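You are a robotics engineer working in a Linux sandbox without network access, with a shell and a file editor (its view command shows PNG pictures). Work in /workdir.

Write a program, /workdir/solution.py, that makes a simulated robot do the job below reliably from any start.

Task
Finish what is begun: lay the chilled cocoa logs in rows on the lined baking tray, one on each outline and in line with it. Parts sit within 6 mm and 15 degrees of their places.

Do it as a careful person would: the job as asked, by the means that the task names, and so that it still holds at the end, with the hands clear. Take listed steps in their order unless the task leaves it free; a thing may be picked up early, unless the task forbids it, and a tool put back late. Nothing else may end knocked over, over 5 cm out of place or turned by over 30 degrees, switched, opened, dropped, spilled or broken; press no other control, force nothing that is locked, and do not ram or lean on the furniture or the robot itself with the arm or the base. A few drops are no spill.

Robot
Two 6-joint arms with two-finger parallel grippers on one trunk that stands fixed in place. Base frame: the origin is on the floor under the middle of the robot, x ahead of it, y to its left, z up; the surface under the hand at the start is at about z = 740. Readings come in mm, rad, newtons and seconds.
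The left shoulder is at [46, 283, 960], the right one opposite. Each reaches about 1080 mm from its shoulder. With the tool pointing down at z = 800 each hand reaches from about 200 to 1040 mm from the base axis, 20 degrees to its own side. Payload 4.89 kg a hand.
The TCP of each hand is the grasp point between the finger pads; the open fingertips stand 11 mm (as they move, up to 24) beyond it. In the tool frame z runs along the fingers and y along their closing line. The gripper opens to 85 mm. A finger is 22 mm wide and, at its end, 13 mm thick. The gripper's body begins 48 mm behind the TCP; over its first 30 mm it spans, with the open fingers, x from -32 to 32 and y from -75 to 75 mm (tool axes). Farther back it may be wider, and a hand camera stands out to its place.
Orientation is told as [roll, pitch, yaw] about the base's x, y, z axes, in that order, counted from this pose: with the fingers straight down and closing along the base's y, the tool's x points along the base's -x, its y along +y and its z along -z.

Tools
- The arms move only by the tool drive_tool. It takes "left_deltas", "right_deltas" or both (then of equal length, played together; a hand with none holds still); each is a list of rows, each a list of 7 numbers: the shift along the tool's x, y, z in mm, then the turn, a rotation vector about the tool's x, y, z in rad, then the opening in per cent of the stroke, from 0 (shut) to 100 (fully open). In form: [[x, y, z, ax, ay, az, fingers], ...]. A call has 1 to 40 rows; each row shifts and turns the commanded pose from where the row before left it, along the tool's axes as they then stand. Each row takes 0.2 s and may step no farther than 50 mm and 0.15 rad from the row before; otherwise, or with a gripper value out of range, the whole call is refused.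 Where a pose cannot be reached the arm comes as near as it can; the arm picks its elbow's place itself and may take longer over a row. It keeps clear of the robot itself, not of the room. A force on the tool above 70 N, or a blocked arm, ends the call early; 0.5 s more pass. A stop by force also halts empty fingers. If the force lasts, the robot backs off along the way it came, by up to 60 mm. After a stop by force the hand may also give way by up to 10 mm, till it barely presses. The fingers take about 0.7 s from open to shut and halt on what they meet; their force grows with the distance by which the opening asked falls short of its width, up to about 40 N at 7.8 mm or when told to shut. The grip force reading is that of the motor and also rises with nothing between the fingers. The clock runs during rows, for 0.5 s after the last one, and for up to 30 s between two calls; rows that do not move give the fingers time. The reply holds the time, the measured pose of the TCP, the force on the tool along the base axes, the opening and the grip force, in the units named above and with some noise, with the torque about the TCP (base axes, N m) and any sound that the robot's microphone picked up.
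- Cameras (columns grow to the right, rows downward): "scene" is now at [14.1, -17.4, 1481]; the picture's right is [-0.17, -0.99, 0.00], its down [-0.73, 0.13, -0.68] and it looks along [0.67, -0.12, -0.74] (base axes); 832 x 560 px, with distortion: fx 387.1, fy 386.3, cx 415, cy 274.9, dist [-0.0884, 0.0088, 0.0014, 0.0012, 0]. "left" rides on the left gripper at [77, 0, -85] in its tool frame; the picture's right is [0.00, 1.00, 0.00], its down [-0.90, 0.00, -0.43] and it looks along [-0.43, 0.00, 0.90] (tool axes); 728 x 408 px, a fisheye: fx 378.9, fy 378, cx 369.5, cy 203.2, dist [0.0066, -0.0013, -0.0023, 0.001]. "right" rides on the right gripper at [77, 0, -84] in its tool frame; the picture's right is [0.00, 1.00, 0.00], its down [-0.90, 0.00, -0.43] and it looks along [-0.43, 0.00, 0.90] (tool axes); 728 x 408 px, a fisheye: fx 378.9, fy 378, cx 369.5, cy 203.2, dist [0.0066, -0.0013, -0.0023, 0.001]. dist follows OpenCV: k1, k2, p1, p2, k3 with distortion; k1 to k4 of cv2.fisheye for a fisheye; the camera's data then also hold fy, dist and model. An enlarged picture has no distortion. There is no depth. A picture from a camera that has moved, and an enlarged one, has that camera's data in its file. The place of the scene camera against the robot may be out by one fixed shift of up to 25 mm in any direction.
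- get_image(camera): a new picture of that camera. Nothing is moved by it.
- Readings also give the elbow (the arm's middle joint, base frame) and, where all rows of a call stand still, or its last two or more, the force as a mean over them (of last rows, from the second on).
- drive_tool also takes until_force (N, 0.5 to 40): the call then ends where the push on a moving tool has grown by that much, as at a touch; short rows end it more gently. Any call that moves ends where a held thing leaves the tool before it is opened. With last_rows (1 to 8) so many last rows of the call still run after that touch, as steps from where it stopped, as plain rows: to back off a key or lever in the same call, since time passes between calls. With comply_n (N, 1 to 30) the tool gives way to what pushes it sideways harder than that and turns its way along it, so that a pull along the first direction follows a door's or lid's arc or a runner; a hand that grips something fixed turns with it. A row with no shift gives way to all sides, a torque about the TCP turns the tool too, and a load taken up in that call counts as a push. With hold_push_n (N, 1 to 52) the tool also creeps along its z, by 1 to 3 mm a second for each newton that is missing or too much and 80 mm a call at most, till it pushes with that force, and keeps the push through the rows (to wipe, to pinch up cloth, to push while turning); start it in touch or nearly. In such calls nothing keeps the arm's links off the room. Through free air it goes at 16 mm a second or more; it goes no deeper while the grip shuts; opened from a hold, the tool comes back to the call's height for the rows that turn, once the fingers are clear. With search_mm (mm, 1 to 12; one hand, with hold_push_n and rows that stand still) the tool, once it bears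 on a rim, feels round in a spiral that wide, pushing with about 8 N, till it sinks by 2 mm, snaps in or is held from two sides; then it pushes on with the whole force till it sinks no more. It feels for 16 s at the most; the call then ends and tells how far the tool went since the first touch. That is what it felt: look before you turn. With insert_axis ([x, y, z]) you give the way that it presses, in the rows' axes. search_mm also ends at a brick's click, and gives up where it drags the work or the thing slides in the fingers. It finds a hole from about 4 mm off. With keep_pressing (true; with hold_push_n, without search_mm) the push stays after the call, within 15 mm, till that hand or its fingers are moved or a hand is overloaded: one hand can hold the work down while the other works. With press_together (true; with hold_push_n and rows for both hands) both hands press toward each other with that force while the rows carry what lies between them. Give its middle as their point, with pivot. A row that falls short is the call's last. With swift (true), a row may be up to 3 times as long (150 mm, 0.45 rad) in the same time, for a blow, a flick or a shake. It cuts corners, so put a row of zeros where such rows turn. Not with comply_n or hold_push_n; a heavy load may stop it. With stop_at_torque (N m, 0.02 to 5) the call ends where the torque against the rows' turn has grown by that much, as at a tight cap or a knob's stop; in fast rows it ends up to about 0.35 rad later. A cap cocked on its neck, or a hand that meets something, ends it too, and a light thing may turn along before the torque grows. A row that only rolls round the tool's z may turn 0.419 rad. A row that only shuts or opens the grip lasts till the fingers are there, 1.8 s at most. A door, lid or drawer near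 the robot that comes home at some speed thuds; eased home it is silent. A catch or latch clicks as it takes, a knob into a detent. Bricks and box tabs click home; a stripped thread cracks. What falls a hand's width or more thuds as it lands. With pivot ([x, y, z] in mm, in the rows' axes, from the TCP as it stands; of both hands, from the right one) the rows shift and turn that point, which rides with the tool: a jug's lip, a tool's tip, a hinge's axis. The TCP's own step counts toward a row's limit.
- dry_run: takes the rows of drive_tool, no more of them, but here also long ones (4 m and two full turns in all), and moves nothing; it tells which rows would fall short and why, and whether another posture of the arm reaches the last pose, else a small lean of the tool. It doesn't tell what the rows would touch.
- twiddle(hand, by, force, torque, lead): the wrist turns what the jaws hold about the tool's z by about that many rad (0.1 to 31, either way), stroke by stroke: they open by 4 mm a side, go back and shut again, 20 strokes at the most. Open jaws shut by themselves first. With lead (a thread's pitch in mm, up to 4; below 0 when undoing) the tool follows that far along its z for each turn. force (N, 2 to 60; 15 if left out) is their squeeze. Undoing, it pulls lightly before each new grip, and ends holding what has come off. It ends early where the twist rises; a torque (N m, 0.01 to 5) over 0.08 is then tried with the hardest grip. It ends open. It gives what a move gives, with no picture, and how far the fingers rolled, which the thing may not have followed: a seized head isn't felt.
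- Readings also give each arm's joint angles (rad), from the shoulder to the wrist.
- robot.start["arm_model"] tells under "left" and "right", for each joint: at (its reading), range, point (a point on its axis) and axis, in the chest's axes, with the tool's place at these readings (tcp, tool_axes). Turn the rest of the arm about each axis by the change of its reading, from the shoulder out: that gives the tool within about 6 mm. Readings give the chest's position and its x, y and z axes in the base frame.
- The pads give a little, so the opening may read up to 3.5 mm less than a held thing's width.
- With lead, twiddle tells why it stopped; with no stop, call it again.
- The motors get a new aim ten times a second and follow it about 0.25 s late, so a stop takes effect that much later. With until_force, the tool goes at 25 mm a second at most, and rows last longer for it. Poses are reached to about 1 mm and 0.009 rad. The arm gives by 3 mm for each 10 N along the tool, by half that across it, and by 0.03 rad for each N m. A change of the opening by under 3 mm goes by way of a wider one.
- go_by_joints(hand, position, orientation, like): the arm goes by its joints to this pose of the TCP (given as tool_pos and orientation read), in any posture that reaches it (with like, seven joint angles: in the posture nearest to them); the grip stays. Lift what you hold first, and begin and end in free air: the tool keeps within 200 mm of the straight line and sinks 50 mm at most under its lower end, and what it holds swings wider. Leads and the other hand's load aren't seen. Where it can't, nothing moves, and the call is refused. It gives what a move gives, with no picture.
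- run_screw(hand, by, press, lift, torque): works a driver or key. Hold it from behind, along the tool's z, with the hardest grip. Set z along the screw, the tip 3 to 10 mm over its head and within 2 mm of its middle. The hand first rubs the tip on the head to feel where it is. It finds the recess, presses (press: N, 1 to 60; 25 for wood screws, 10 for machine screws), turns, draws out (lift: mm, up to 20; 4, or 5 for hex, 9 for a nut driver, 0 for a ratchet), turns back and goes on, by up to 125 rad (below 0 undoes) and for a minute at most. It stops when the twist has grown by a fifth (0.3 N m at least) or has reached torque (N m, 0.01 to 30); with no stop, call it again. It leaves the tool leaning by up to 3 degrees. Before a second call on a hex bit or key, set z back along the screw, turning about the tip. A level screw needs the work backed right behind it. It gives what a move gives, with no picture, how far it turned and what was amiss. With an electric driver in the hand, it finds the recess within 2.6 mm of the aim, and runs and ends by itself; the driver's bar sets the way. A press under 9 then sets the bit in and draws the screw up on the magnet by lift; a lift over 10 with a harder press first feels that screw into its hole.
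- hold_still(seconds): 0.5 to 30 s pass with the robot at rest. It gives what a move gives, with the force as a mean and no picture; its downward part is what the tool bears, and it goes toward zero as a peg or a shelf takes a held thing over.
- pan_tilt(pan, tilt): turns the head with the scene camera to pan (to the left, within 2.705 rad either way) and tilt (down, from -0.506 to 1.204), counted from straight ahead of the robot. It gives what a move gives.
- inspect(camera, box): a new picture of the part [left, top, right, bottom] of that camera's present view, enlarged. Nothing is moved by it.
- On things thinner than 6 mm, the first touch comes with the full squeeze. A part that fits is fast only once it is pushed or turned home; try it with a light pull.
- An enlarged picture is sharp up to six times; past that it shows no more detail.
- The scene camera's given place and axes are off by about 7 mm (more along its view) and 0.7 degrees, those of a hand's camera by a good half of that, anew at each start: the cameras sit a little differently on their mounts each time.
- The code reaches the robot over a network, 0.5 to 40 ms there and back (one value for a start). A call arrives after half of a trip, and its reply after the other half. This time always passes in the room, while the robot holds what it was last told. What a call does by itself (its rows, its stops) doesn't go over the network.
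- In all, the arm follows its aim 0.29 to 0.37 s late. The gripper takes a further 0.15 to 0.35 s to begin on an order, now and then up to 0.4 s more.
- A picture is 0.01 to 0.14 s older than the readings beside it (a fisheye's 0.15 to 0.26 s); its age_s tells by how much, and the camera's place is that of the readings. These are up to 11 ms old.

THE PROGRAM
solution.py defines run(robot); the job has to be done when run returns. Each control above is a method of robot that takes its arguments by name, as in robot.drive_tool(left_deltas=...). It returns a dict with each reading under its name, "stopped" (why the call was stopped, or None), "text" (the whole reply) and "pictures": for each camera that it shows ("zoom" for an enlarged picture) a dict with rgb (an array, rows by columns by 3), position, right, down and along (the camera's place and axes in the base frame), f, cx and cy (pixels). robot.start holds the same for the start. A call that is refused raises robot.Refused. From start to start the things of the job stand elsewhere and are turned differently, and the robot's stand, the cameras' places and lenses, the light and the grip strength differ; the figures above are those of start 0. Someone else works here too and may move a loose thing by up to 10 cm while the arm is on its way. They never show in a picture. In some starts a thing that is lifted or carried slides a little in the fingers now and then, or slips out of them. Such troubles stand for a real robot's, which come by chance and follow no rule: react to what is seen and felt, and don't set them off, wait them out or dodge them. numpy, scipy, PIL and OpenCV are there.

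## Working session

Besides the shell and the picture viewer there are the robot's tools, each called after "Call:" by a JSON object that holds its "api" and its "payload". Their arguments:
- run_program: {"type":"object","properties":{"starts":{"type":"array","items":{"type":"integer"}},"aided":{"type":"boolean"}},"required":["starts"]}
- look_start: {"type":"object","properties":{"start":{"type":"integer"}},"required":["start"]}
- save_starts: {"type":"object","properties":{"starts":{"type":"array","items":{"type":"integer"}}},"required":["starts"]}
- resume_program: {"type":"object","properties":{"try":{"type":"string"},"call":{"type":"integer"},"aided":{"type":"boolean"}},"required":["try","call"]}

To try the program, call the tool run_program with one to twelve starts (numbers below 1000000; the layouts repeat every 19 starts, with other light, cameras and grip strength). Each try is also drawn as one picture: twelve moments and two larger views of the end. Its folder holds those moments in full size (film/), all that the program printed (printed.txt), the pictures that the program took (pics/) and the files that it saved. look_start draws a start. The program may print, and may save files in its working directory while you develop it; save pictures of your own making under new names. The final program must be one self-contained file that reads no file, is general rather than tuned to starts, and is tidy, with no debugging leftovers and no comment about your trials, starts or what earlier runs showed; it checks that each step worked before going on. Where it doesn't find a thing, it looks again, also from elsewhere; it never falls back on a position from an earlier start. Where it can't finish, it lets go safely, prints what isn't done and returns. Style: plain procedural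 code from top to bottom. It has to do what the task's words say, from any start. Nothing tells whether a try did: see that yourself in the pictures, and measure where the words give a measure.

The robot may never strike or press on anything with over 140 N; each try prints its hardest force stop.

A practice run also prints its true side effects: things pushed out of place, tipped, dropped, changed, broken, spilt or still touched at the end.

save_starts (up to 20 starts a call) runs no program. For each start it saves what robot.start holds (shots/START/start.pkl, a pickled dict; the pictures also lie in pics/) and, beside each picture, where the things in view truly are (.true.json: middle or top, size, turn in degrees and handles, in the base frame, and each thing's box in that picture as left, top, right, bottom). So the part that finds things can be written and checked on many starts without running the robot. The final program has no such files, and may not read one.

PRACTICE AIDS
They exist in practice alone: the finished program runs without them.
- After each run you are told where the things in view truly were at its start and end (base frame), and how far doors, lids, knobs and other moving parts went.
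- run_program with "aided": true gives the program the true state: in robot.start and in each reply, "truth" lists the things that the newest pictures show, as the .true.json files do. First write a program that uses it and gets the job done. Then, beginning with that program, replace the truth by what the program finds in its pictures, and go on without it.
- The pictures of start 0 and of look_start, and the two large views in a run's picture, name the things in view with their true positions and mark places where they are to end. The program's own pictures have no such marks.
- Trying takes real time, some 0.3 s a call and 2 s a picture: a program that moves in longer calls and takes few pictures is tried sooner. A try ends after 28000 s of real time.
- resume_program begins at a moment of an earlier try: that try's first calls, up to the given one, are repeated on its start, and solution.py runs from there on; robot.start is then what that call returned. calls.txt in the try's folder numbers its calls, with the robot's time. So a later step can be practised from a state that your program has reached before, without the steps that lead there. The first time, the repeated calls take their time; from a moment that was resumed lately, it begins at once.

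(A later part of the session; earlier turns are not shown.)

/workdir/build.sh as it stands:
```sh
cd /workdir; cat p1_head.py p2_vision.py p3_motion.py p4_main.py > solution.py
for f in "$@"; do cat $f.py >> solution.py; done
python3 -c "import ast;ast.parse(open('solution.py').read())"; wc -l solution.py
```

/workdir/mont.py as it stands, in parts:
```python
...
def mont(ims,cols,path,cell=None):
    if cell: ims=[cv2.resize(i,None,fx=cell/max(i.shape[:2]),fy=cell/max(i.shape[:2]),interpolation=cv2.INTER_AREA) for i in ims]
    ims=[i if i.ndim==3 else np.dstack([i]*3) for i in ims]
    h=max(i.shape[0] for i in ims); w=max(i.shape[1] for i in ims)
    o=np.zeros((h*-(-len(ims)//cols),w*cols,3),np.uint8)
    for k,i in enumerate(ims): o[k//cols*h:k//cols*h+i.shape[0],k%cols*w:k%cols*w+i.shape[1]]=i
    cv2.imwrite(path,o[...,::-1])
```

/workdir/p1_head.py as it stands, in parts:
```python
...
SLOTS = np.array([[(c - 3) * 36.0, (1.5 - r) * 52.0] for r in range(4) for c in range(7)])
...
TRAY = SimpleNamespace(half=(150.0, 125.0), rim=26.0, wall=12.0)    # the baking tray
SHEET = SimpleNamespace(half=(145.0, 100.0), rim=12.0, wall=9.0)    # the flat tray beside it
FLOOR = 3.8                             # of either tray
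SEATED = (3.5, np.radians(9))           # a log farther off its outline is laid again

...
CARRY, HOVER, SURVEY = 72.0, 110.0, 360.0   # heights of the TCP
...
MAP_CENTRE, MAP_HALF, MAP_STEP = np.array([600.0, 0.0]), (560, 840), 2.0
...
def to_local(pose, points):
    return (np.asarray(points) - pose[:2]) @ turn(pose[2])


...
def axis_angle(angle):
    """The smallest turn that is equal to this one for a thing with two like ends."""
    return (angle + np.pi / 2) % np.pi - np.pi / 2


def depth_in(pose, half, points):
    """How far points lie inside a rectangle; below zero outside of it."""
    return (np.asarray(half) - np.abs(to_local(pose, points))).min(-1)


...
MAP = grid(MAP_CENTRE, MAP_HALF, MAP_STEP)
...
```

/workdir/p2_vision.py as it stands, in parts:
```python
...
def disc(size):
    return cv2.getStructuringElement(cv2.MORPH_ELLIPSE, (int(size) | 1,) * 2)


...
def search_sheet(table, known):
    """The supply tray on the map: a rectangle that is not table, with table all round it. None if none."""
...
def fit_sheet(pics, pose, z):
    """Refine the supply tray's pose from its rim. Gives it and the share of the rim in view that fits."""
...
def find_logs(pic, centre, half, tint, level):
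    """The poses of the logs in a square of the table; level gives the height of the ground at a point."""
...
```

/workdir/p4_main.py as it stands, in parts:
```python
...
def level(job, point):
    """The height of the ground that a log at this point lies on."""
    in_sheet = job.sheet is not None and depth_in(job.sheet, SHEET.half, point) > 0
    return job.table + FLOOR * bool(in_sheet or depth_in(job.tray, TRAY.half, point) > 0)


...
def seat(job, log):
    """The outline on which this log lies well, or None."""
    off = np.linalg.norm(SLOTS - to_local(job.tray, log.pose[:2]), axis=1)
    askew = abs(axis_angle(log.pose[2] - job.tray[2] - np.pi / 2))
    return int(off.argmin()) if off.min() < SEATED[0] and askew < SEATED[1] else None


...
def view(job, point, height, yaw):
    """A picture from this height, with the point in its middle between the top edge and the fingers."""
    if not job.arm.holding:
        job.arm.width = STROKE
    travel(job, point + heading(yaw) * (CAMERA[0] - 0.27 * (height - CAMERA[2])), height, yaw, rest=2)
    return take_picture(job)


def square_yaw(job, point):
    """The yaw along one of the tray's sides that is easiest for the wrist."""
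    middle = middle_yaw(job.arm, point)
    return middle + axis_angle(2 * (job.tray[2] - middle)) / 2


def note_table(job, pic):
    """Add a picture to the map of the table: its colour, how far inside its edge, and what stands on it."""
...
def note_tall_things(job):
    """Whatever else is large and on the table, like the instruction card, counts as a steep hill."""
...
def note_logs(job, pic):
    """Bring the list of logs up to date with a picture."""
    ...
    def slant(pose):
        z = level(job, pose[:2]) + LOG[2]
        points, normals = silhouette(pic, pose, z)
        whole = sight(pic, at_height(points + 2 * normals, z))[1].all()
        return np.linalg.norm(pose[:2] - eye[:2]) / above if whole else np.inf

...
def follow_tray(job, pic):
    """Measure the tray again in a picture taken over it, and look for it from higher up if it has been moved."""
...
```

```bash
cd /workdir; cat p4_main.py
```

```text
# ---------------------------------------------------------------- what is known of the table

def level(job, point):
    """The height of the ground that a log at this point lies on."""
    in_sheet = job.sheet is not None and depth_in(job.sheet, SHEET.half, point) > 0
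    return job.table + FLOOR * bool(in_sheet or depth_in(job.tray, TRAY.half, point) > 0)


def on_map(layer, points):
    cells = np.round((points - MAP[0, 0]) / MAP_STEP).astype(int)
    return layer[np.clip(cells[..., 1], 0, len(MAP) - 1), np.clip(cells[..., 0], 0, len(MAP[0]) - 1)]


def heights(job, points, margin, logs):
    """The top of whatever stands within the margin of each point."""
    top = on_map(job.tall, points)
    for pose, kind in ((job.tray, TRAY), (job.sheet, SHEET)):
        if pose is not None:
            depth = depth_in(pose, kind.half, points)
            wall = FLOOR + (kind.rim - FLOOR) * np.clip((kind.wall + margin - depth) / (kind.wall - 5), 0, 1)
            top = np.maximum(top, np.where(depth > -margin, wall, 0))
    top = top + job.table
    for log in logs:
        x, y = np.moveaxis(np.abs(to_local(log.pose, points)), -1, 0)
        near = np.hypot(np.maximum(x - 10, 0), np.maximum(y - 2, 0)) < 6 + margin
        top = np.where(near, np.maximum(top, level(job, log.pose[:2]) + 2 * LOG[2]), top)
    return top


def hand_points(inner, outer):
    """The hand's underside as [ahead, sideways, above the fingertips], the fingers sweeping between two openings."""
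    half = [[x, y, 0] for x in (-11, -4, 4, 11) for y in np.linspace(inner / 2, outer / 2 + 13, 5)]
    half += [[x, outer / 2 + y, z] for x in (-13, 0, 13) for y, z in ((18, 18), (35, 34))]
    half += [[-15, 75, 50], [15, 75, 50], [-40, 30, 70], [40, 30, 70], [-100, 22, 85], [-60, 22, 85], [62, 25, 100]]
    return np.vstack([half, np.array(half) * [1, -1, 1]])


def lowest_tips(job, poses, hand, margin, logs):
    """For each flat pose of the hand, how low its fingertips may go."""
    c, s = np.cos(poses[:, 2:]), np.sin(poses[:, 2:])
    points = np.stack([poses[:, :1] + c * hand[:, 0] - s * hand[:, 1], poses[:, 1:2] + s * hand[:, 0] + c * hand[:, 1]], -1)
    near = [log for log in logs if np.linalg.norm(poses[:, :2] - log.pose[:2], axis=1).min() < 70]
    return (heights(job, points, margin, near) - hand[:, 2]).max(1)


def slot_pose(job, slot):
    return np.array([*to_base(job.tray, SLOTS[slot]), job.tray[2] + np.pi / 2])


def seat(job, log):
    """The outline on which this log lies well, or None."""
    off = np.linalg.norm(SLOTS - to_local(job.tray, log.pose[:2]), axis=1)
    askew = abs(axis_angle(log.pose[2] - job.tray[2] - np.pi / 2))
    return int(off.argmin()) if off.min() < SEATED[0] and askew < SEATED[1] else None


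def open_slots(job):
    """The outlines still to be filled, row by row as the instruction card has them."""
    filled = {seat(job, log) for log in job.logs}
    return [slot for slot in range(len(SLOTS)) if slot not in filled]


def loose_logs(job):
    return [log for log in job.logs if seat(job, log) is None]


def travel(job, point, height, yaw, rest=0):
    """Bring the TCP to this height over a point, passing over everything. Tells whether it got there."""
    arm = job.arm
    path = np.linspace([*arm.place[:2], arm.yaw], [*point, yaw], 60)
    clear = lowest_tips(job, path, hand_points(0, max(arm.width, opening(arm))), 10, []).max() + 42
    z = job.table + height
    high = max(clear, z, arm.place[2])
    stops = [([*arm.place[:2], high], arm.yaw)] if high > arm.place[2] + 2 else []
    stops += [([*point, high], yaw)] if high > z + 2 else []
    return drive(arm, stops + [([*point, z], yaw)], step=35.0 if arm.holding else 45.0, rest=rest)


# ---------------------------------------------------------------- looking

def take_picture(job):
    """A sharp picture of the middle of the hand camera's view; the arm has to be at rest."""
    arm = job.arm
    rows, cols = arm.robot.start["pictures"][arm.hand]["rgb"].shape[:2]
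    box = [(cols - rows) // 2, 0, (cols + rows) // 2, rows]
    pic = arm.robot.inspect(camera=arm.hand, box=box)["pictures"]["zoom"]
    return remounted(dict(pic, tool=(*measured(arm), opening(arm), arm.holding)), job.mount)


def view(job, point, height, yaw):
    """A picture from this height, with the point in its middle between the top edge and the fingers."""
    if not job.arm.holding:
        job.arm.width = STROKE
    travel(job, point + heading(yaw) * (CAMERA[0] - 0.27 * (height - CAMERA[2])), height, yaw, rest=2)
    return take_picture(job)


def square_yaw(job, point):
    """The yaw along one of the tray's sides that is easiest for the wrist."""
    middle = middle_yaw(job.arm, point)
    return middle + axis_angle(2 * (job.tray[2] - middle)) / 2


def note_table(job, pic):
    """Add a picture to the map of the table: its colour, how far inside its edge, and what stands on it."""
    bright, _, blue, seen = flatten(pic, MAP, job.table)
    slant = np.linalg.norm(MAP - pic["position"][:2], axis=-1) / (pic["position"][2] - job.table)
    fresh = seen & (slant < np.where(job.known, 0.8, 1.5))
    job.blue[fresh] = (np.abs(blue - job.tint[1]) < 0.17)[fresh]
    job.known |= fresh
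    _, labels, stats, _ = cv2.connectedComponentsWithStats(opened(job.blue, 3))
    area = stats[:, cv2.CC_STAT_AREA] * (np.arange(len(stats)) > 0)
    if area.max() == 0:
        raise Trouble("the table top was not recognised")
    job.top = (area >= 0.25 * area.max())[labels]
    hull = cv2.fillConvexPoly(np.zeros(job.top.shape, np.uint8), cv2.convexHull(cv2.findNonZero(job.top.astype(np.uint8))), 1)
    job.inside = (cv2.distanceTransform(hull, cv2.DIST_L2, 3) - cv2.distanceTransform(1 - hull, cv2.DIST_L2, 3)) * MAP_STEP


def note_tall_things(job):
    """Whatever else is large and on the table, like the instruction card, counts as a steep hill."""
    other = job.known & ~job.top & (job.inside > 0) & (depth_in(job.tray, TRAY.half, MAP) < -10)
    if job.sheet is not None:
        other &= depth_in(job.sheet, SHEET.half, MAP) < -10
    depth = cv2.distanceTransform(opened(other, 25) | (job.inside <= 0) | ~job.known, cv2.DIST_L2, 3) * MAP_STEP
    job.tall = np.minimum(2.5 * depth, 300) * opened(other, 25)


def note_logs(job, pic):
    """Bring the list of logs up to date with a picture."""
    eye = pic["position"]
    above = eye[2] - job.table

    def slant(pose):
        z = level(job, pose[:2]) + LOG[2]
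        points, normals = silhouette(pic, pose, z)
        whole = sight(pic, at_height(points + 2 * normals, z))[1].all()
        return np.linalg.norm(pose[:2] - eye[:2]) / above if whole else np.inf

    centre = eye[:2] + heading(job.arm.yaw) * 0.3 * above
    found = [SimpleNamespace(pose=pose, close=above < 260 and slant(pose) < 0.6)
             for pose in find_logs(pic, centre, 0.85 * above, job.tint, lambda point: level(job, point))
             if slant(pose) < 0.95 and on_map(job.inside, pose[:2]) > -15 and on_map(job.tall, pose[:2]) < 30]
    kept = []
    for old in job.logs:
        gaps = [np.linalg.norm(new.pose[:2] - old.pose[:2]) for new in found]
        if gaps and min(gaps) < 13:
            k = int(np.argmin(gaps))
            if old.close and not found[k].close and gaps[k] < 4:
                found[k] = old
        elif slant(old.pose) > 0.7:
            kept.append(old)
    job.logs = kept + found


def search_tray(job, pic, centre):
    """Find the liner anywhere near this point in a picture. Gives its pose and level, or None."""
    z = job.table + FLOOR
    for angles in (job.tray[2] + np.radians(np.arange(-12, 13, 1.5)), job.tray[2] + np.radians(np.arange(-90, 90, 1.5))):
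        pose, found_z, share = fit_liner(pic, search_liner(pic, centre, z, job.tint, angles), z, job.z_spread)
        if share > 0.45:
            return pose, found_z
    return None


def follow_tray(job, pic):
    """Measure the tray again in a picture taken over it, and look for it from higher up if it has been moved."""
    pose, _, share = fit_liner(pic, job.tray, job.table + FLOOR)
    if share > 0.35 and np.linalg.norm(pose[:2] - job.tray[:2]) < 5:
        job.tray = pose
        return True
    for height, extra in ((0.7 * SURVEY, 0), (SURVEY, np.pi / 2), (SURVEY, -np.pi / 2)):
        pic = view(job, job.tray[:2], height, square_yaw(job, job.tray[:2]) + extra)
        found = search_tray(job, pic, job.tray[:2])
        if found:
            for log in job.logs:
                if depth_in(job.tray, TRAY.half, log.pose[:2]) > 0:
                    log.pose = np.array([*to_base(found[0], to_local(job.tray, log.pose[:2])), log.pose[2] + found[0][2] - job.tray[2]])
            job.tray = found[0]
            note_table(job, pic)
            note_tall_things(job)
            note_logs(job, pic)
            return False
    raise Trouble("the baking tray is not where it was")


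def look_here(job):
    """Take a picture from where the hand is. Tells whether both trays still stand where they stood."""
    pic = take_picture(job)
    here = job.arm.place[:2]
    if depth_in(job.tray, TRAY.half, here) > 0:
        if not follow_tray(job, pic):
            return False
    elif job.sheet is not None and depth_in(job.sheet, SHEET.half, here) > -50 and not job.arm.holding:
        pose, share = fit_sheet([pic], job.sheet, job.table + SHEET.rim - 1.5)
        if share < 0.3:
            survey(job)
            return False
        job.sheet = pose
    note_logs(job, pic)
    return True


def survey(job, extra_yaw=0.0):
    """Look over the table, from the tray outward, until a log is known for every open outline."""
    job.logs = [log for log in job.logs if seat(job, log) is not None]
    job.sheet = None
    pic = view(job, job.tray[:2], SURVEY, square_yaw(job, job.tray[:2]) + extra_yaw)
    follow_tray(job, pic)
    spacing = (280, 220) if extra_yaw == 0 else (170, 170)
    tiles = sorted(grid((0, 0), (5, 5), 1).reshape(-1, 2) * spacing, key=lambda t: np.hypot(t[0], 1.5 * t[1]))
    tiles, pics = list(to_base(job.tray, tiles[1:])), []
    while True:
        pics.append(pic)
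        note_table(job, pic)
        if job.sheet is None:
            job.sheet = search_sheet(job.top, job.known & (depth_in(job.tray, TRAY.half, MAP) < -8))
        if job.sheet is not None:
            pose, share = fit_sheet(pics, job.sheet, job.table + SHEET.rim - 1.5)
            job.sheet = pose if share > 0.5 else None
        note_tall_things(job)
        note_logs(job, pic)
        ahead = [k for k, tile in enumerate(tiles) if on_map(job.inside, tile) > 70 and np.linalg.norm(tile - job.arm.base) < 950]
        if not ahead or (len(job.logs) >= len(SLOTS) and (job.sheet is not None or not open_slots(job))):
            return
        tile = tiles.pop(ahead[0])
        pic = view(job, tile, SURVEY, square_yaw(job, tile) + extra_yaw)


# ---------------------------------------------------------------- getting ready

def find_tray_from_head(robot, pic=None):
    """The rough pose of the baking tray, from this scene picture or from new ones."""
    tray = None if pic is None else rough_tray(pic)
    for pan in (0.0, -0.5, 0.5):
        if tray is None:
            robot.pan_tilt(pan=pan, tilt=0.9)
            tray = rough_tray(robot.get_image(camera="scene")["pictures"]["scene"])
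    if tray is None:
        raise Trouble("the baking tray was not found")
    return tray


def calibration_views(job):
    """Three pictures of the liner, with the hand turned differently in each. None if one doesn't show it."""
    yaw = square_yaw(job, job.tray[:2])
    views = []
    for height, extra, shift in ((0.9 * SURVEY, 0, 0), (210, -np.pi / 2, -40), (210, np.pi / 2, -40)):
        pic = view(job, job.tray[:2] + heading(yaw + extra) * shift, height, yaw + extra)
        if views:
            pose, z, share = fit_liner(pic, *views[0][1:], job.z_spread)
            found = (pose, z) if share > 0.55 else search_tray(job, pic, job.tray[:2])
        else:
            job.tint = table_tint(pic, job.tray[:2], job.table)
            found = search_tray(job, pic, job.tray[:2])
        if found is None:
            return None
        views.append((pic, *found))
        if len(views) == 1:
            job.tray = found[0]
    return views


def feel_liner(job):
    """The true level of the liner, by touching it with the fingertips on a free outline."""
    arm = job.arm
    spots = to_base(job.tray, SLOTS[[8, 9, 10, 11, 12, 15, 16, 17, 18, 19, 22, 23, 24, 25, 26]])
    room = [min([np.linalg.norm(log.pose[:2] - spot) for log in job.logs], default=99) for spot in spots]
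    if max(room) < 34:
        return None
    spot = spots[int(np.argmax(room))]
    arm.width = 2 * LOG[1]
    travel(job, spot, CARRY, yaws_along(arm, spot, job.tray[2] + np.pi / 2)[0])
    touched = lower(arm, job.table + FLOOR + tip_length(arm.width) - 15)
    z = measured(arm)[0][2] - tip_length(arm.width)
    rise(arm, job.table + CARRY)
    return z if touched else None


def calibrate(job):
    """Measure how the hand camera really sits, where the tray is and how high the table is."""
    for _ in range(3):
        views = calibration_views(job)
        if views:
            mount, tray, z, error = fit_mount(views, job.table + FLOOR, 5)
            if error < 0.3 and np.linalg.norm(mount[:3]) < 18:
                break
        else:
            park(job.arm)
            job.tray = find_tray_from_head(job.arm.robot)
    else:
        raise Trouble("the outlines on the liner could not be measured")
    job.tray, job.table = tray, z - FLOOR
    overview = remounted(views[0][0], mount)
    note_table(job, overview)
    note_logs(job, overview)
    felt = feel_liner(job)
    job.mount, job.tray, z, _ = fit_mount(views, *((z, 5) if felt is None else (felt, 0.01)))
    job.table, job.z_spread = z - FLOOR, 0.5
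    laid = [slot for slot in range(len(SLOTS)) if slot not in open_slots(job)]
    if laid and np.mean(laid) > len(SLOTS) / 2:     # count the rows from the end that was begun
        job.tray[2] += np.pi


# ---------------------------------------------------------------- picking up and laying down

def plan_grip(job, log):
    """The best way to grip a log from above, or None.

    A firm grip lies low across the log. Any other one only serves to bring the log into the open.
    """
    ground = level(job, log.pose[:2])
    others = [other for other in job.logs if other is not log]
    troubles = [yaw for point, yaw in job.troubles if np.linalg.norm(point - log.pose[:2]) < 15]
    best = None
    for skew in np.radians(np.arange(-80, 91, 10)):
        across = abs(skew) < np.radians(25)
        width = 2 * np.linalg.norm(LOG[:2] * [np.sin(skew), np.cos(skew)], 1.5)
        limit = 8 if abs(skew) < np.radians(35) else min(9.5 - 8 * np.cos(skew), 6)
        choices = [(yaw, shift) for yaw in yaws_along(job.arm, log.pose[:2], log.pose[2] + skew)
                   for shift in range(-8, 9, 2) if abs(shift) <= limit]
        poses = np.array([[*(log.pose[:2] + heading(yaw) * shift), yaw] for yaw, shift in choices])
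        for play, margin, tightness in ((5, 4, 0), (4, 2.5, 1), (3, 1.5, 2.5), (2.2, 0.7, 6)):
            tips = lowest_tips(job, poses, hand_points(width, width + 2 * play), margin, others) - ground
            for (yaw, shift), pose, tip in zip(choices, poses, tips):
                tip = max(tip + 0.8, 2.0)
                firm = across and tip < 5
                cost = (tightness + (shift / 7) ** 2 + 3 * np.sin(2 * skew) ** 2 + 0.1 * abs(yaw - job.arm.yaw)
                        + (0 if firm else 4) + (tip > 5) + sum(8 for tried in troubles if abs(yaw - tried) < 0.4))
                if tip <= HIGHEST_GRIP and (best is None or cost < best.cost):
                    best = SimpleNamespace(cost=cost, point=pose[:2], yaw=yaw, shift=shift, width=width, play=play,
                                           tip=tip, ground=ground, firm=firm)
    return best


def reachable_grip(job, log):
    for _ in range(12):
        grip = plan_grip(job, log)
        if grip is None or reachable(job.arm, at_height(grip.point, grip.ground + grip.tip + tip_length(grip.width)), grip.yaw):
            return grip
        job.troubles.append((log.pose[:2], grip.yaw))
    return None


def choose_log(job, slot):
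    """Logs astray on the baking tray go first, then those that are easy to grip and near."""
    def rank(log):
        distance = np.linalg.norm(log.pose[:2] - slot_pose(job, slot)[:2])
        failures = sum(np.linalg.norm(point - log.pose[:2]) < 15 for point in job.failures)
        return 1000 * failures + distance + 700 * (depth_in(job.tray, TRAY.half, log.pose[:2]) < 0)
    logs = [log for log in loose_logs(job) if rank(log) < 5000]
    return min(logs, key=rank, default=None)


def pick_up(job, log):
    """Look at a log from close by, grip it and lift it. Gives the grip, or None."""
    arm = job.arm
    grip = reachable_grip(job, log)
    yaw = grip.yaw if grip else yaws_along(arm, log.pose[:2], log.pose[2])[0]
    arm.width = 60.0
    travel(job, log.pose[:2] + heading(yaw) * 10, HOVER, yaw, rest=2)
    if not look_here(job):
        return None
    near = [new for new in loose_logs(job) if new is not log and np.linalg.norm(new.pose[:2] - log.pose[:2]) < 20]
    if not near:
        job.failures.append(log.pose[:2])
        return None
    log = min(near, key=lambda new: np.linalg.norm(new.pose[:2] - log.pose[:2]))
    grip = reachable_grip(job, log)
    if grip is None:
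        job.failures.append(log.pose[:2])
        return None

    arm.width = grip.width + 2 * grip.play
    foot = grip.ground + tip_length(min(grip.width, 2 * LOG[1]))    # the TCP's height with the tips on the ground
    travel(job, grip.point, CARRY, grip.yaw)
    drive(arm, [([*grip.point, foot + 29], grip.yaw)], step=15)
    settle_on(arm, at_height(grip.point, foot + 29))
    touched = lower(arm, foot + grip.tip)
    tip = measured(arm)[0][2] - foot
    if tip < HIGHEST_GRIP + 1:
        grip.tip = max(grip.tip, tip + 0.7) if touched else grip.tip
        grip.firm &= grip.tip < 5.5
        settle_on(arm, at_height(grip.point, foot + grip.tip))
        grip.tip = measured(arm)[0][2] - foot
        if squeeze(arm, grip.width):
            rise(arm, job.table + CARRY)
            arm.holding = has_log(arm)
        else:
            set_fingers(arm, grip.width + 2 * grip.play)
    if arm.holding:
        job.logs = [other for other in job.logs if other is not log]
        grip.firm &= abs(opening(arm) - 2 * LOG[1]) < 1.8
        return grip
    job.failures.append(log.pose[:2])
    job.troubles += [(log.pose[:2], grip.yaw + extra) for extra in (-np.pi, 0, np.pi)]
    look_from_above(job)
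    return None


def look_from_above(job):
    """Lift the empty hand and see what lies under it."""
    rise(job.arm, job.table + HOVER, rest=2)
    look_here(job)


def free_spot(job):
    """The nearest place on the supply tray or the table with room all round it."""
    points = grid(job.arm.place[:2], (300, 300), 10.0).reshape(-1, 2)
    room = np.minimum(on_map(job.inside, points) - 15, -depth_in(job.tray, TRAY.half, points))
    if job.sheet is not None:
        depth = depth_in(job.sheet, SHEET.half, points)
        room = np.minimum(room, np.maximum(-depth, depth - SHEET.wall))
    for log in job.logs:
        room = np.minimum(room, np.linalg.norm(points - log.pose[:2], axis=1) - LOG[0])
    for angle in np.arange(0, 2 * np.pi, np.pi / 4):
        room[on_map(job.tall, points + 80 * heading(angle)) > 0] = 0
    room[~on_map(job.known, points)] = 0
    return points[np.argmax(20 * np.minimum(room, 42) - np.linalg.norm(points - job.arm.place[:2], axis=1))]


def set_down(job, grip, point, yaw):
    """Lower the held log until it touches, and let go. Tells whether the hand is empty afterwards."""
    arm = job.arm
    point = point + heading(yaw) * grip.shift
    z = level(job, point) + tip_length(2 * LOG[1]) + grip.tip
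    if travel(job, point, CARRY, yaw) and drive(arm, [([*point, z + 22], yaw)], step=15):
        settle_on(arm, at_height(point, z + 22))
        lower(arm, z - 6)
        place = measured(arm)[0]
        if has_log(arm) and place[2] < z + 10:
            settle_on(arm, at_height(point, place[2]))
            let_go(arm)
            return True
    if not has_log(arm):
        arm.holding = False
        return True
    rise(arm, job.table + CARRY)
    return False


def put_aside(job, grip):
    """Lay the held log in the open, where it can be gripped anew."""
    arm = job.arm
    for _ in range(3):
        spot = free_spot(job)
        middle = middle_yaw(arm, spot)
        if set_down(job, grip, spot, np.clip(arm.yaw, middle - 2.7, middle + 2.7)):
            return
        job.logs.append(SimpleNamespace(pose=np.array([*spot, 0.0]), close=False))
    raise Trouble("there was no free place to put a log down")


def lay_on_outline(job, grip, slot):
    """Carry the held log over its outline, check the tray, and lay it down. Tells whether the hand is empty."""
    arm = job.arm
    for _ in range(3):
        target = slot_pose(job, slot)
        z = job.table + FLOOR + tip_length(2 * LOG[1]) + grip.tip
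        yaws = yaws_along(arm, target[:2], target[2])
        yaw = next((yaw for yaw in yaws if reachable(arm, at_height(target[:2], z), yaw)), None)
        if yaw is None:
            return False
        arrived = travel(job, target[:2] + heading(yaw) * grip.shift, CARRY, yaw, rest=2)
        steady = arrived and has_log(arm) and look_here(job)
        if not has_log(arm):
            arm.holding = False
            return True
        if steady:
            target = slot_pose(job, slot)
            if any(np.linalg.norm(log.pose[:2] - target[:2]) < 27 for log in job.logs):
                return False
            return set_down(job, grip, target[:2], yaw + axis_angle(target[2] - yaw))
    return False


# ---------------------------------------------------------------- the job

def fill_tray(job):
    survey(job)
    searches = 0
    for _ in range(70):
        slots = open_slots(job)
        if not slots:
            pic = view(job, job.tray[:2], 0.7 * SURVEY, square_yaw(job, job.tray[:2]))
            if follow_tray(job, pic):
                note_logs(job, pic)
                if not open_slots(job):
                    return
            continue
        log = choose_log(job, slots[0])
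        if log is None:
            if searches == 3:
                raise Trouble("no more logs were found that could be picked up")
            survey(job, (0.0, np.pi / 2, -np.pi / 2)[searches])
            searches += 1
            continue
        grip = pick_up(job, log)
        if grip is None:
            continue
        if not (grip.firm and lay_on_outline(job, grip, slots[0])):
            put_aside(job, grip)
        look_from_above(job)
        if len(open_slots(job)) < len(slots):
            searches = 0
    raise Trouble("too many attempts went wrong")


def withdraw(job):
    """Leave the hand empty and well above the table."""
    arm = job.arm
    if arm.holding and has_log(arm):
        lower(arm, job.table + tip_length(opening(arm)) - 2)
        let_go(arm)
    rise(arm, job.table + SURVEY)


def run(robot):
    job = None
    try:
        tray = find_tray_from_head(robot, robot.start["pictures"]["scene"])
        hand, idle = ("left", "right") if tray[1] > 300 else ("right", "left")
        park(new_arm(robot, idle))
        blank = np.zeros(MAP.shape[:2], bool)
        job = SimpleNamespace(arm=new_arm(robot, hand), mount=np.zeros(6), tint=None, table=TABLE_GUESS, z_spread=10.0,
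                              tray=tray, sheet=None, logs=[], troubles=[], failures=[],
                              known=blank.copy(), blue=blank.copy(), top=blank, inside=blank * 0.0, tall=blank * 0.0)
        calibrate(job)
        fill_tray(job)
        print("Done: every outline has its log.")
    except (Trouble, robot.Refused) as reason:
        print(f"Not done: {reason}.")
        if job is not None:
            print("Outlines without a log (row, place):", [(slot // 7 + 1, slot % 7 + 1) for slot in open_slots(job)])
    if job is not None:
        withdraw(job)
```

View /workdir/runs/007_start14/film.png

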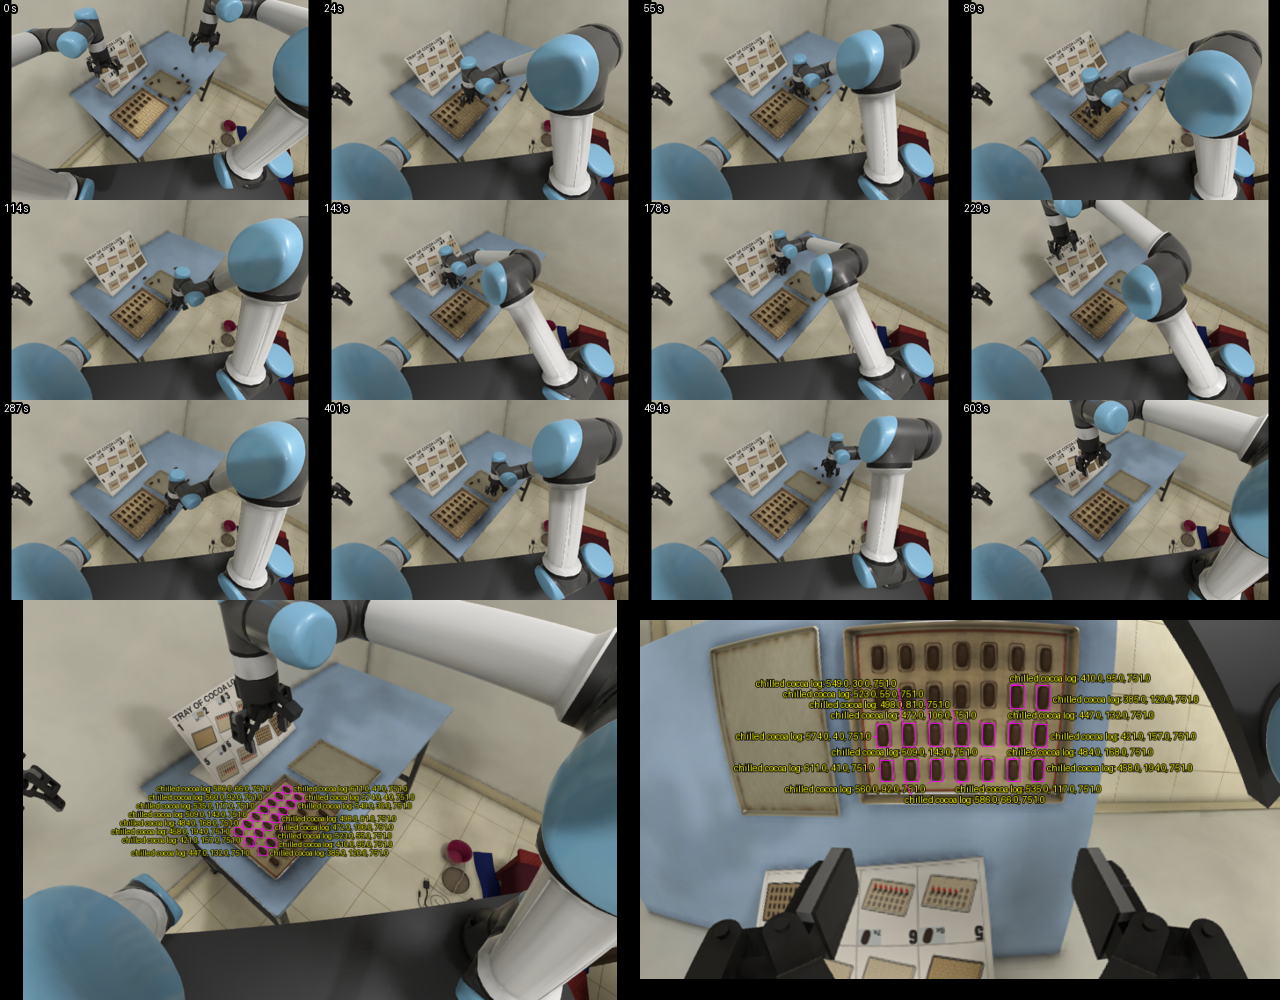

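```bash
cd /workdir; cat runs/007_start14/log.txt | cut -c1-260; ls runs/007_start14/pics | head -20; cat mont.py
```

```text
[28s]   touch (empty) above goal by 16.6
[30s] calibrated [-0.4  1.  -2.4] [-0.16, 0.27, -0.19] [479.1  62.3] 315.01 table 740.08
[39s] survey pic 5 logs 20 open 12 sheet None [(158, -160), (178, -13), (237, 186), (119, 184)]
[59s] pick [177.6 -13. ] pic 6 cost 5.1 shift -6 w 32 play 5 tip 3.3 firm False yaw -0.74 held 32.9 20.2
[70s]   put aside at [ 62.1 165.6]
[72s]     -> seen pic 7 logs 20 open 12
[87s] pick [ 66.4 165.6] pic 8 cost 0.0 shift 0 w 16 play 5 tip 2.7 firm True yaw 0.66 held 16.0 20.2
[100s]     -> slot 16 off [-0.  -1.7] -0.7deg pic 10 logs 20 open 12
[103s] pick [108.1  81.6] pic 11 None held 59.8 0.1
[117s] pick [ 157.8 -161.3] pic 12 cost 0.0 shift 0 w 16 play 5 tip 2.0 firm True yaw 0.31 held 15.9 16.3
[130s]     -> slot 17 off [0.3 1.1] -1.1deg pic 14 logs 20 open 10
[147s] pick [119.1 183.5] pic 15 cost 0.0 shift 0 w 16 play 5 tip 1.4 firm True yaw -0.54 held 16.2 15.5
[159s]     -> slot 18 off [-0.4  1.2] -0.6deg pic 17 logs 20 open 9
[178s] pick [237.1 185.7] pic 18 cost 4.6 shift 0 w 32 play 5 tip 1.7 firm False yaw -2.29 held 32.9 19.5
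[187s]   put aside at [134.  165.8]
[189s]     -> seen pic 19 logs 20 open 9
[203s] pick [132.5 165.3] pic 20 cost 0.0 shift 0 w 16 play 5 tip 1.6 firm True yaw -0.77 held 16.1 16.4
[218s]     -> slot 19 off [-1.1  0.6] -0.1deg pic 22 logs 20 open 8
[229s] survey pic 24 logs 20 open 8 sheet None []
[256s] survey pic 28 logs 21 open 9 sheet None [(327, -154), (-107, 79)]
[266s] pick [-107.1   77.6] pic 29 None held 60.0 0.0
[281s] pick [ 327.  -155.5] pic 30 cost 5.1 shift -6 w 32 play 5 tip 1.7 firm False yaw 0.77 held 32.9 22.3
[290s]   put aside at [ 128.8 -150.3]
[292s]     -> seen pic 31 logs 22 open 8
[305s] pick [ 127.3 -145.8] pic 32 cost 4.4 shift 0 w 32 play 5 tip 2.2 firm False yaw 0.76 held 32.9 22.6
[314s]   put aside at [129.3 166.7]
[316s]     -> seen pic 33 logs 22 open 8
[331s] pick [126.9 166.2] pic 34 cost 0.0 shift 0 w 16 play 5 tip 2.5 firm True yaw 2.15 held 16.2 16.7
[344s]     -> slot 20 off [-0.5  0.6] -0.2deg pic 36 logs 22 open 7
[349s] pick [357.  -44.1] pic 37 None held 60.2 0.0
  sheet share 0.89 moved [-4.8 -3.5] pic 39
[360s] survey pic 39 logs 28 open 7 sheet [290.    9.6] [(423, -86), (446, -27), (483, 64), (357, -47), (209, -104), (281, 80), (226, 106)]
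[378s] pick [ 209.  -104.3] pic 40 cost 5.0 shift 0 w 16 play 5 tip 8.6 firm False yaw 0.55 held 13.7 8.4
[387s]   put aside at [246.8 -82.2]
[389s]     -> seen pic 41 logs 28 open 7
[402s] pick [246.1 -84. ] pic 42 cost 0.0 shift 0 w 16 play 5 tip 2.2 firm True yaw 0.53 held 16.2 20.7
[417s]     -> slot 21 off [-1.8  0.6] -0.3deg pic 44 logs 28 open 6
[434s] pick [226.  105.9] pic 45 cost 0.0 shift 0 w 16 play 5 tip 2.1 firm True yaw 2.29 held 16.0 15.7
[449s]     -> slot 22 off [-0.1  1.2] -0.9deg pic 47 logs 28 open 5
[465s] pick [281.3  80.5] pic 48 cost 0.0 shift 0 w 16 play 5 tip 1.9 firm True yaw 0.02 held 16.2 16.9
[478s]     -> slot 23 off [ 0.3 -0.7] -0.9deg pic 50 logs 28 open 4
[494s] pick [423.1 -86.2] pic 51 cost 0.0 shift 0 w 16 play 5 tip 2.5 firm True yaw 2.17 held 15.9 15.7
[508s]     -> slot 24 off [-2.2 -1.5] 6.3deg pic 53 logs 28 open 3
[522s] pick [446.2 -27.2] pic 54 cost 0.0 shift 0 w 16 play 5 tip 1.9 firm True yaw -0.01 held 16.0 15.4
[534s]     -> slot 25 off [-0.3  0.5] -1.3deg pic 56 logs 28 open 2
[552s] pick [483.5  63.4] pic 57 cost 0.0 shift 0 w 16 play 5 tip 3.0 firm True yaw 1.90 held 15.7 15.5
[567s]     -> slot 26 off [-1.5 -0.9] 0.4deg pic 59 logs 28 open 1
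[581s] pick [356.9 -47.5] pic 60 cost 2.1 shift 6 w 18 play 4 tip 5.6 firm True yaw 1.39 held 15.9 12.4
[596s]     -> slot 27 off [ 0.1 -2.6] -2.0deg pic 62 logs 28 open 0
END [603s] open [] logs 28 worst 2.5 4.2 real 1158 pics 63
000_left.json
000_left.png
000_right.json
000_right.png
000_scene.json
000_scene.png
004_zoom.json
004_zoom.png
007_zoom.json
007_zoom.png
010_zoom.json
010_zoom.png
017_zoom.json
017_zoom.png
020_zoom.json
020_zoom.png
024_zoom.json
024_zoom.png
047_zoom.json
047_zoom.png
import numpy as np, cv2
def mont(ims,cols,path,cell=None):
    if cell: ims=[cv2.resize(i,None,fx=cell/max(i.shape[:2]),fy=cell/max(i.shape[:2]),interpolation=cv2.INTER_AREA) for i in ims]
    ims=[i if i.ndim==3 else np.dstack([i]*3) for i in ims]
    h=max(i.shape[0] for i in ims); w=max(i.shape[1] for i in ims)
    o=np.zeros((h*-(-len(ims)//cols),w*cols,3),np.uint8)
    for k,i in enumerate(ims): o[k//cols*h:k//cols*h+i.shape[0],k%cols*w:k%cols*w+i.shape[1]]=i
    cv2.imwrite(path,o[...,::-1])
```

```bash
cd /workdir; cat > ld.py <<'EOF'
import pickle, glob, numpy as np, cv2, sys, os
from types import SimpleNamespace
def load_code():
    g={}
    exec(''.join(open(f'/workdir/{f}').read() for f in ['p1_head.py','p2_vision.py','p3_motion.py','p4_main.py']), g)
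    return SimpleNamespace(**g), g
def load_run(d):
    st,pics=pickle.load(open(f'{d}/state.pkl','rb'))
    files=sorted(glob.glob(f'{d}/pics/*_zoom.png'))
    for p,f in zip(pics,files):
        p['rgb']=np.ascontiguousarray(cv2.imread(f)[...,::-1]); p['file']=f
    return st,pics,files
EOF
python3 - <<'EOF'
import sys; sys.path.insert(0,'/workdir')
from ld import *; from mont import mont
S,g=load_code()
st,pics,files=load_run('/workdir/runs/007_start14')
print(len(pics),len(files))
mont([pics[k]['rgb'] for k in (0,3,4,22,23,24,25,26,27,37,38,62)],4,'/tmp/a.png',400)
EOF
```

```text
63 63
```

View /tmp/a.png

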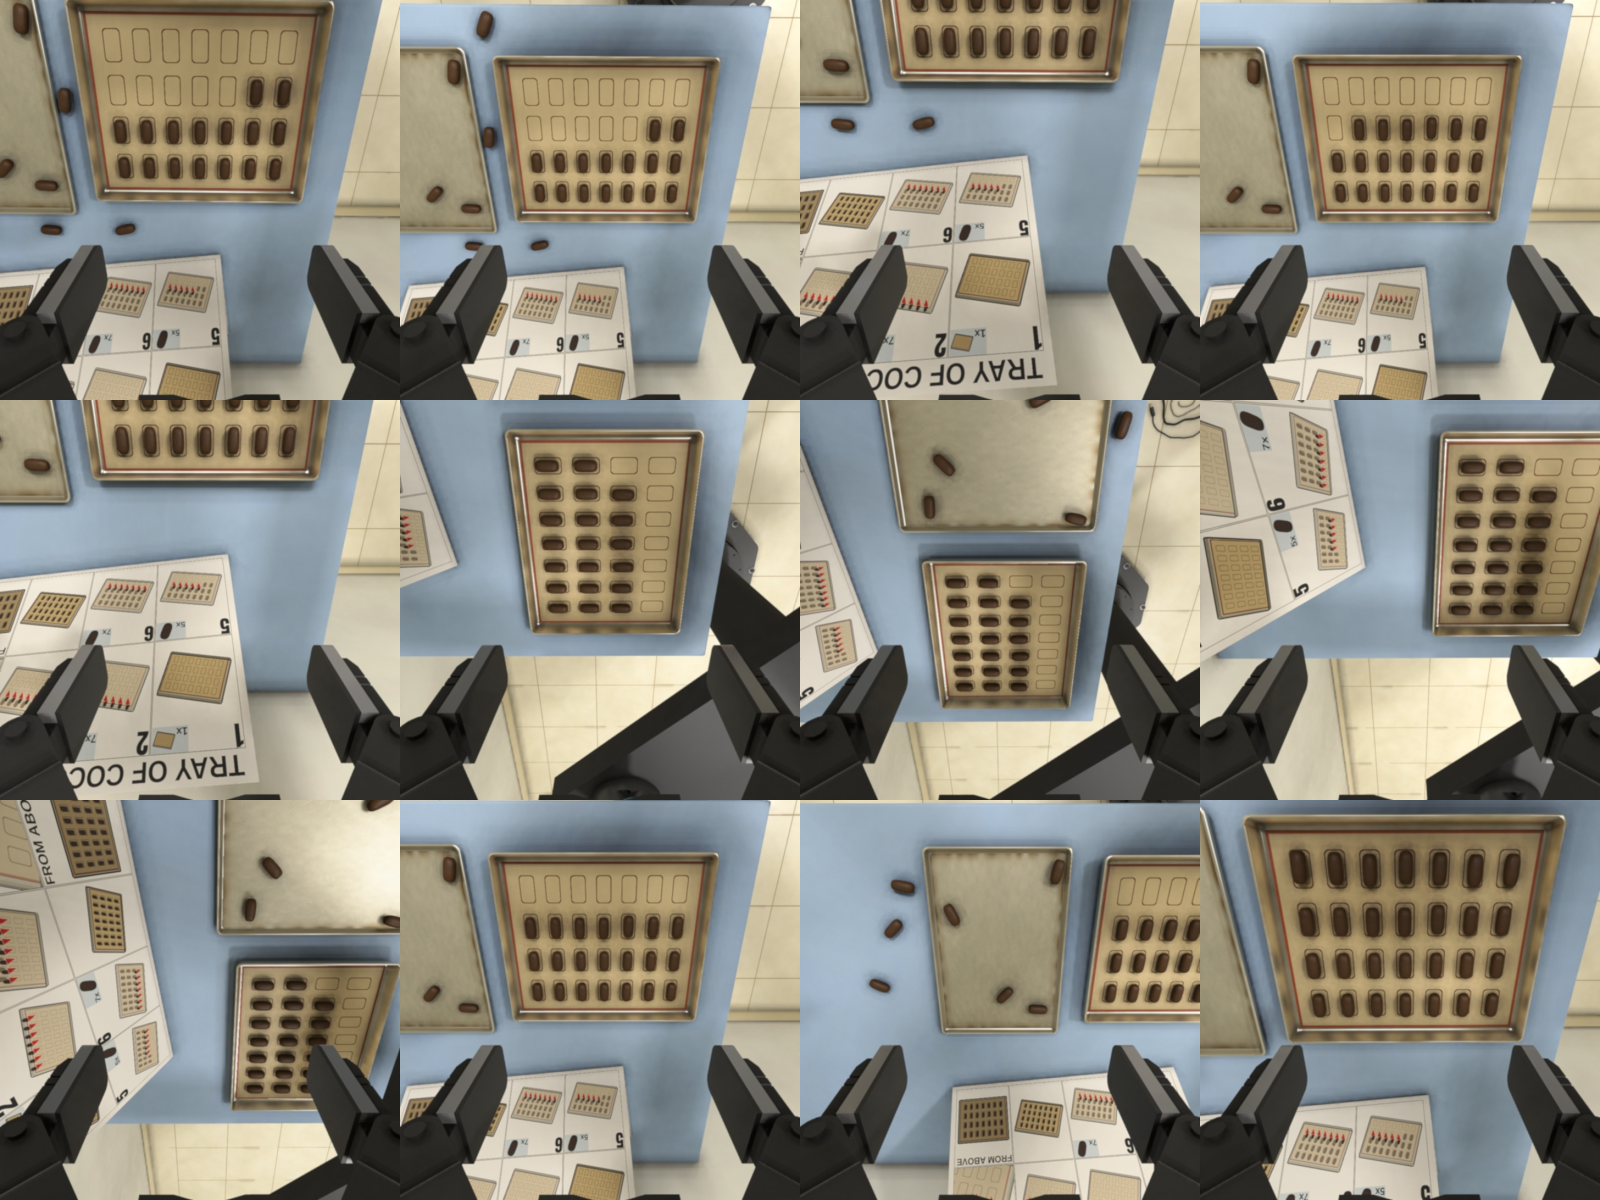

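```bash
cd /workdir; python3 - <<'EOF'
import sys,time; sys.path.insert(0,'/workdir')
from ld import *; from mont import mont
S,g=load_code()
np.set_printoptions(precision=1,suppress=True,linewidth=200)
st,pics,files=load_run('/workdir/runs/007_start14')
job=SimpleNamespace(**st)
for k in (3,4,22,23,24,25,26,27,62,9,13):
    p=pics[k]; eye=p['position']; above=eye[2]-job.table
    d=p['along'][:2]/np.linalg.norm(p['along'][:2])
    t=time.time()
    logs=S.find_logs(p,eye[:2]+d*0.3*above,0.85*above,job.tint,lambda q:S.level(job,q))
    out=[];n=0
    for l in logs:
        q=S.to_local(job.tray,l[:2]); j=np.linalg.norm(S.SLOTS-q,axis=1).argmin(); e=q-S.SLOTS[j]
        a=np.degrees(S.axis_angle(l[2]-job.tray[2]-np.pi/2))
        if np.abs(e).max()<15:
            n+=1
            if np.linalg.norm(e)>2 or abs(a)>4: out.append(f"s{j} {e} {a:.0f}d sl{np.linalg.norm(l[:2]-eye[:2])/above:.2f}")
    print(k,f'{time.time()-t:.1f}s',round(above),n,out)
EOF
```

```text
3 2.9s 451 16 []
4 1.1s 444 7 []
22 1.7s 448 20 ['s12 [ 1.3 -0.5] -8d sl0.36', 's16 [ 0.5 -2. ] -1d sl0.22']
23 1.0s 446 7 []
24 1.4s 446 20 ['s16 [ 0.2 -2.6] -0d sl0.35', 's1 [ 0.7 -0.4] -5d sl0.46', 's0 [ 0.9 -0.3] -6d sl0.54']
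25 1.6s 449 20 ['s17 [0.2 1.6] 5d sl0.65', 's11 [ 0.3 -0.4] -6d sl0.57', 's16 [ 0.2 -2.1] 5d sl0.73', 's10 [-0.1 -0.7] -7d sl0.65', 's15 [-0.5 -0.8] -5d sl0.81', 's9 [ 0.1 -0.8] -9d sl0.73', 's8 [ 0.1 -0.8] -10d sl0.81', 's2 [ 0.8 -0.2] -9d sl0.75', 's1 [ 0.7 -0.3] -12d sl0.83', 's0 [ 0.5 -0.4] -12d sl0.91']
26 1.4s 443 20 []
27 1.4s 447 12 ['s11 [ 0.5 -0.2] -5d sl0.66', 's3 [ 0.8 -0.4] -7d sl0.69', 's2 [ 0.6 -0.4] -8d sl0.77', 's1 [ 0.6 -0.6] -8d sl0.85', 's0 [ 0.9 -0.4] -11d sl0.92']
62 1.7s 340 28 ['s27 [-0.1 -2.6] -2d sl0.32']
9 0.3s 197 3 []
13 0.4s 196 4 ['s16 [-0.6 -1.6] 4d sl0.42']
```

```bash
cd /workdir; python3 - <<'EOF'
import re
s=open('p4_main.py').read()
a=s.index('def survey(job'); b=s.index('# ---------------------------------------------------------------- getting ready')
s=s[:a]+'''def next_viewpoint(job, searched):
    """The point of the table around which the most is still to be looked at, or None."""
    wanted = ~searched & np.where(job.known, (job.inside > 0) & (job.tall == 0), job.inside > -200)
    gain = cv2.blur(wanted.astype(np.float32), (int(320 / MAP_STEP),) * 2, borderType=cv2.BORDER_CONSTANT)
    gain *= (job.inside > 70) & (np.linalg.norm(MAP - job.arm.base, axis=-1) < 900)
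    return MAP[np.unravel_index(gain.argmax(), gain.shape)] if gain.max() > 0.02 else None


def survey(job, extra_yaw=0.0):
    """Look over the table, from the tray outward, until a log is known for every open outline."""
    job.logs = [log for log in job.logs if seat(job, log) is not None]
    job.sheet, point = None, job.tray[:2]
    searched, pics = np.zeros_like(job.known), []
    while point is not None and len(pics) < 10:
        pic = view(job, point, SURVEY, square_yaw(job, point) + extra_yaw)
        if not pics and not follow_tray(job, pic):
            continue
        pics.append(pic)
        searched |= note_table(job, pic) | (np.linalg.norm(MAP - point, axis=-1) < 100)
        if job.sheet is None:
            job.sheet = search_sheet(job.top, job.known & (depth_in(job.tray, TRAY.half, MAP) < -8))
        if job.sheet is not None:
            pose, share = fit_sheet(pics, job.sheet, job.table + SHEET.rim - 1.5)
            job.sheet = pose if share > 0.5 else None
        note_tall_things(job)
        note_logs(job, pic)
        if len(job.logs) >= len(SLOTS) and job.sheet is not None:
            return
        point = next_viewpoint(job, searched)


'''+s[b:]
s=s.replace('''    """Add a picture to the map of the table: its colour, how far inside its edge, and what stands on it."""''','''    """Add a picture to the map of the table top and its edge. Gives the part that was seen well."""''')
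s=s.replace('''cv2.distanceTransform(1 - hull, cv2.DIST_L2, 3)) * MAP_STEP
''','''cv2.distanceTransform(1 - hull, cv2.DIST_L2, 3)) * MAP_STEP
    return cv2.erode((seen & (slant < 0.8)).astype(np.uint8), disc(21)) > 0
''')
s=s.replace('''    return int(off.argmin()) if off.min() < SEATED[0] and askew < SEATED[1] else None''','''    limit = SEATED if log.sharp else ALLOWED
    return int(off.argmin()) if off.min() < limit[0] and askew < limit[1] else None''')
s=s.replace("close=above < 260 and slant(pose) < 0.6","sharp=slant(pose) < 0.62").replace("old.close and not found[k].close","old.sharp and not found[k].sharp").replace("close=False","sharp=False")
open('p4_main.py','w').write(s)
h=open('p1_head.py').read()
h=h.replace('''SEATED = (3.5, np.radians(9))           # a log farther off its outline is laid again''','''ALLOWED = (6.0, np.radians(15))         # how far off its outline a log may lie
SEATED = (3.5, np.radians(9))           # a log that is clearly seen farther off than this is laid again''')
open('p1_head.py','w').write(h)
EOF
grep -n "close" p4_main.py; sh build.sh dev
```

```text
363:    """Look at a log from close by, grip it and lift it. Gives the grip, or None."""
1129 solution.py
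```

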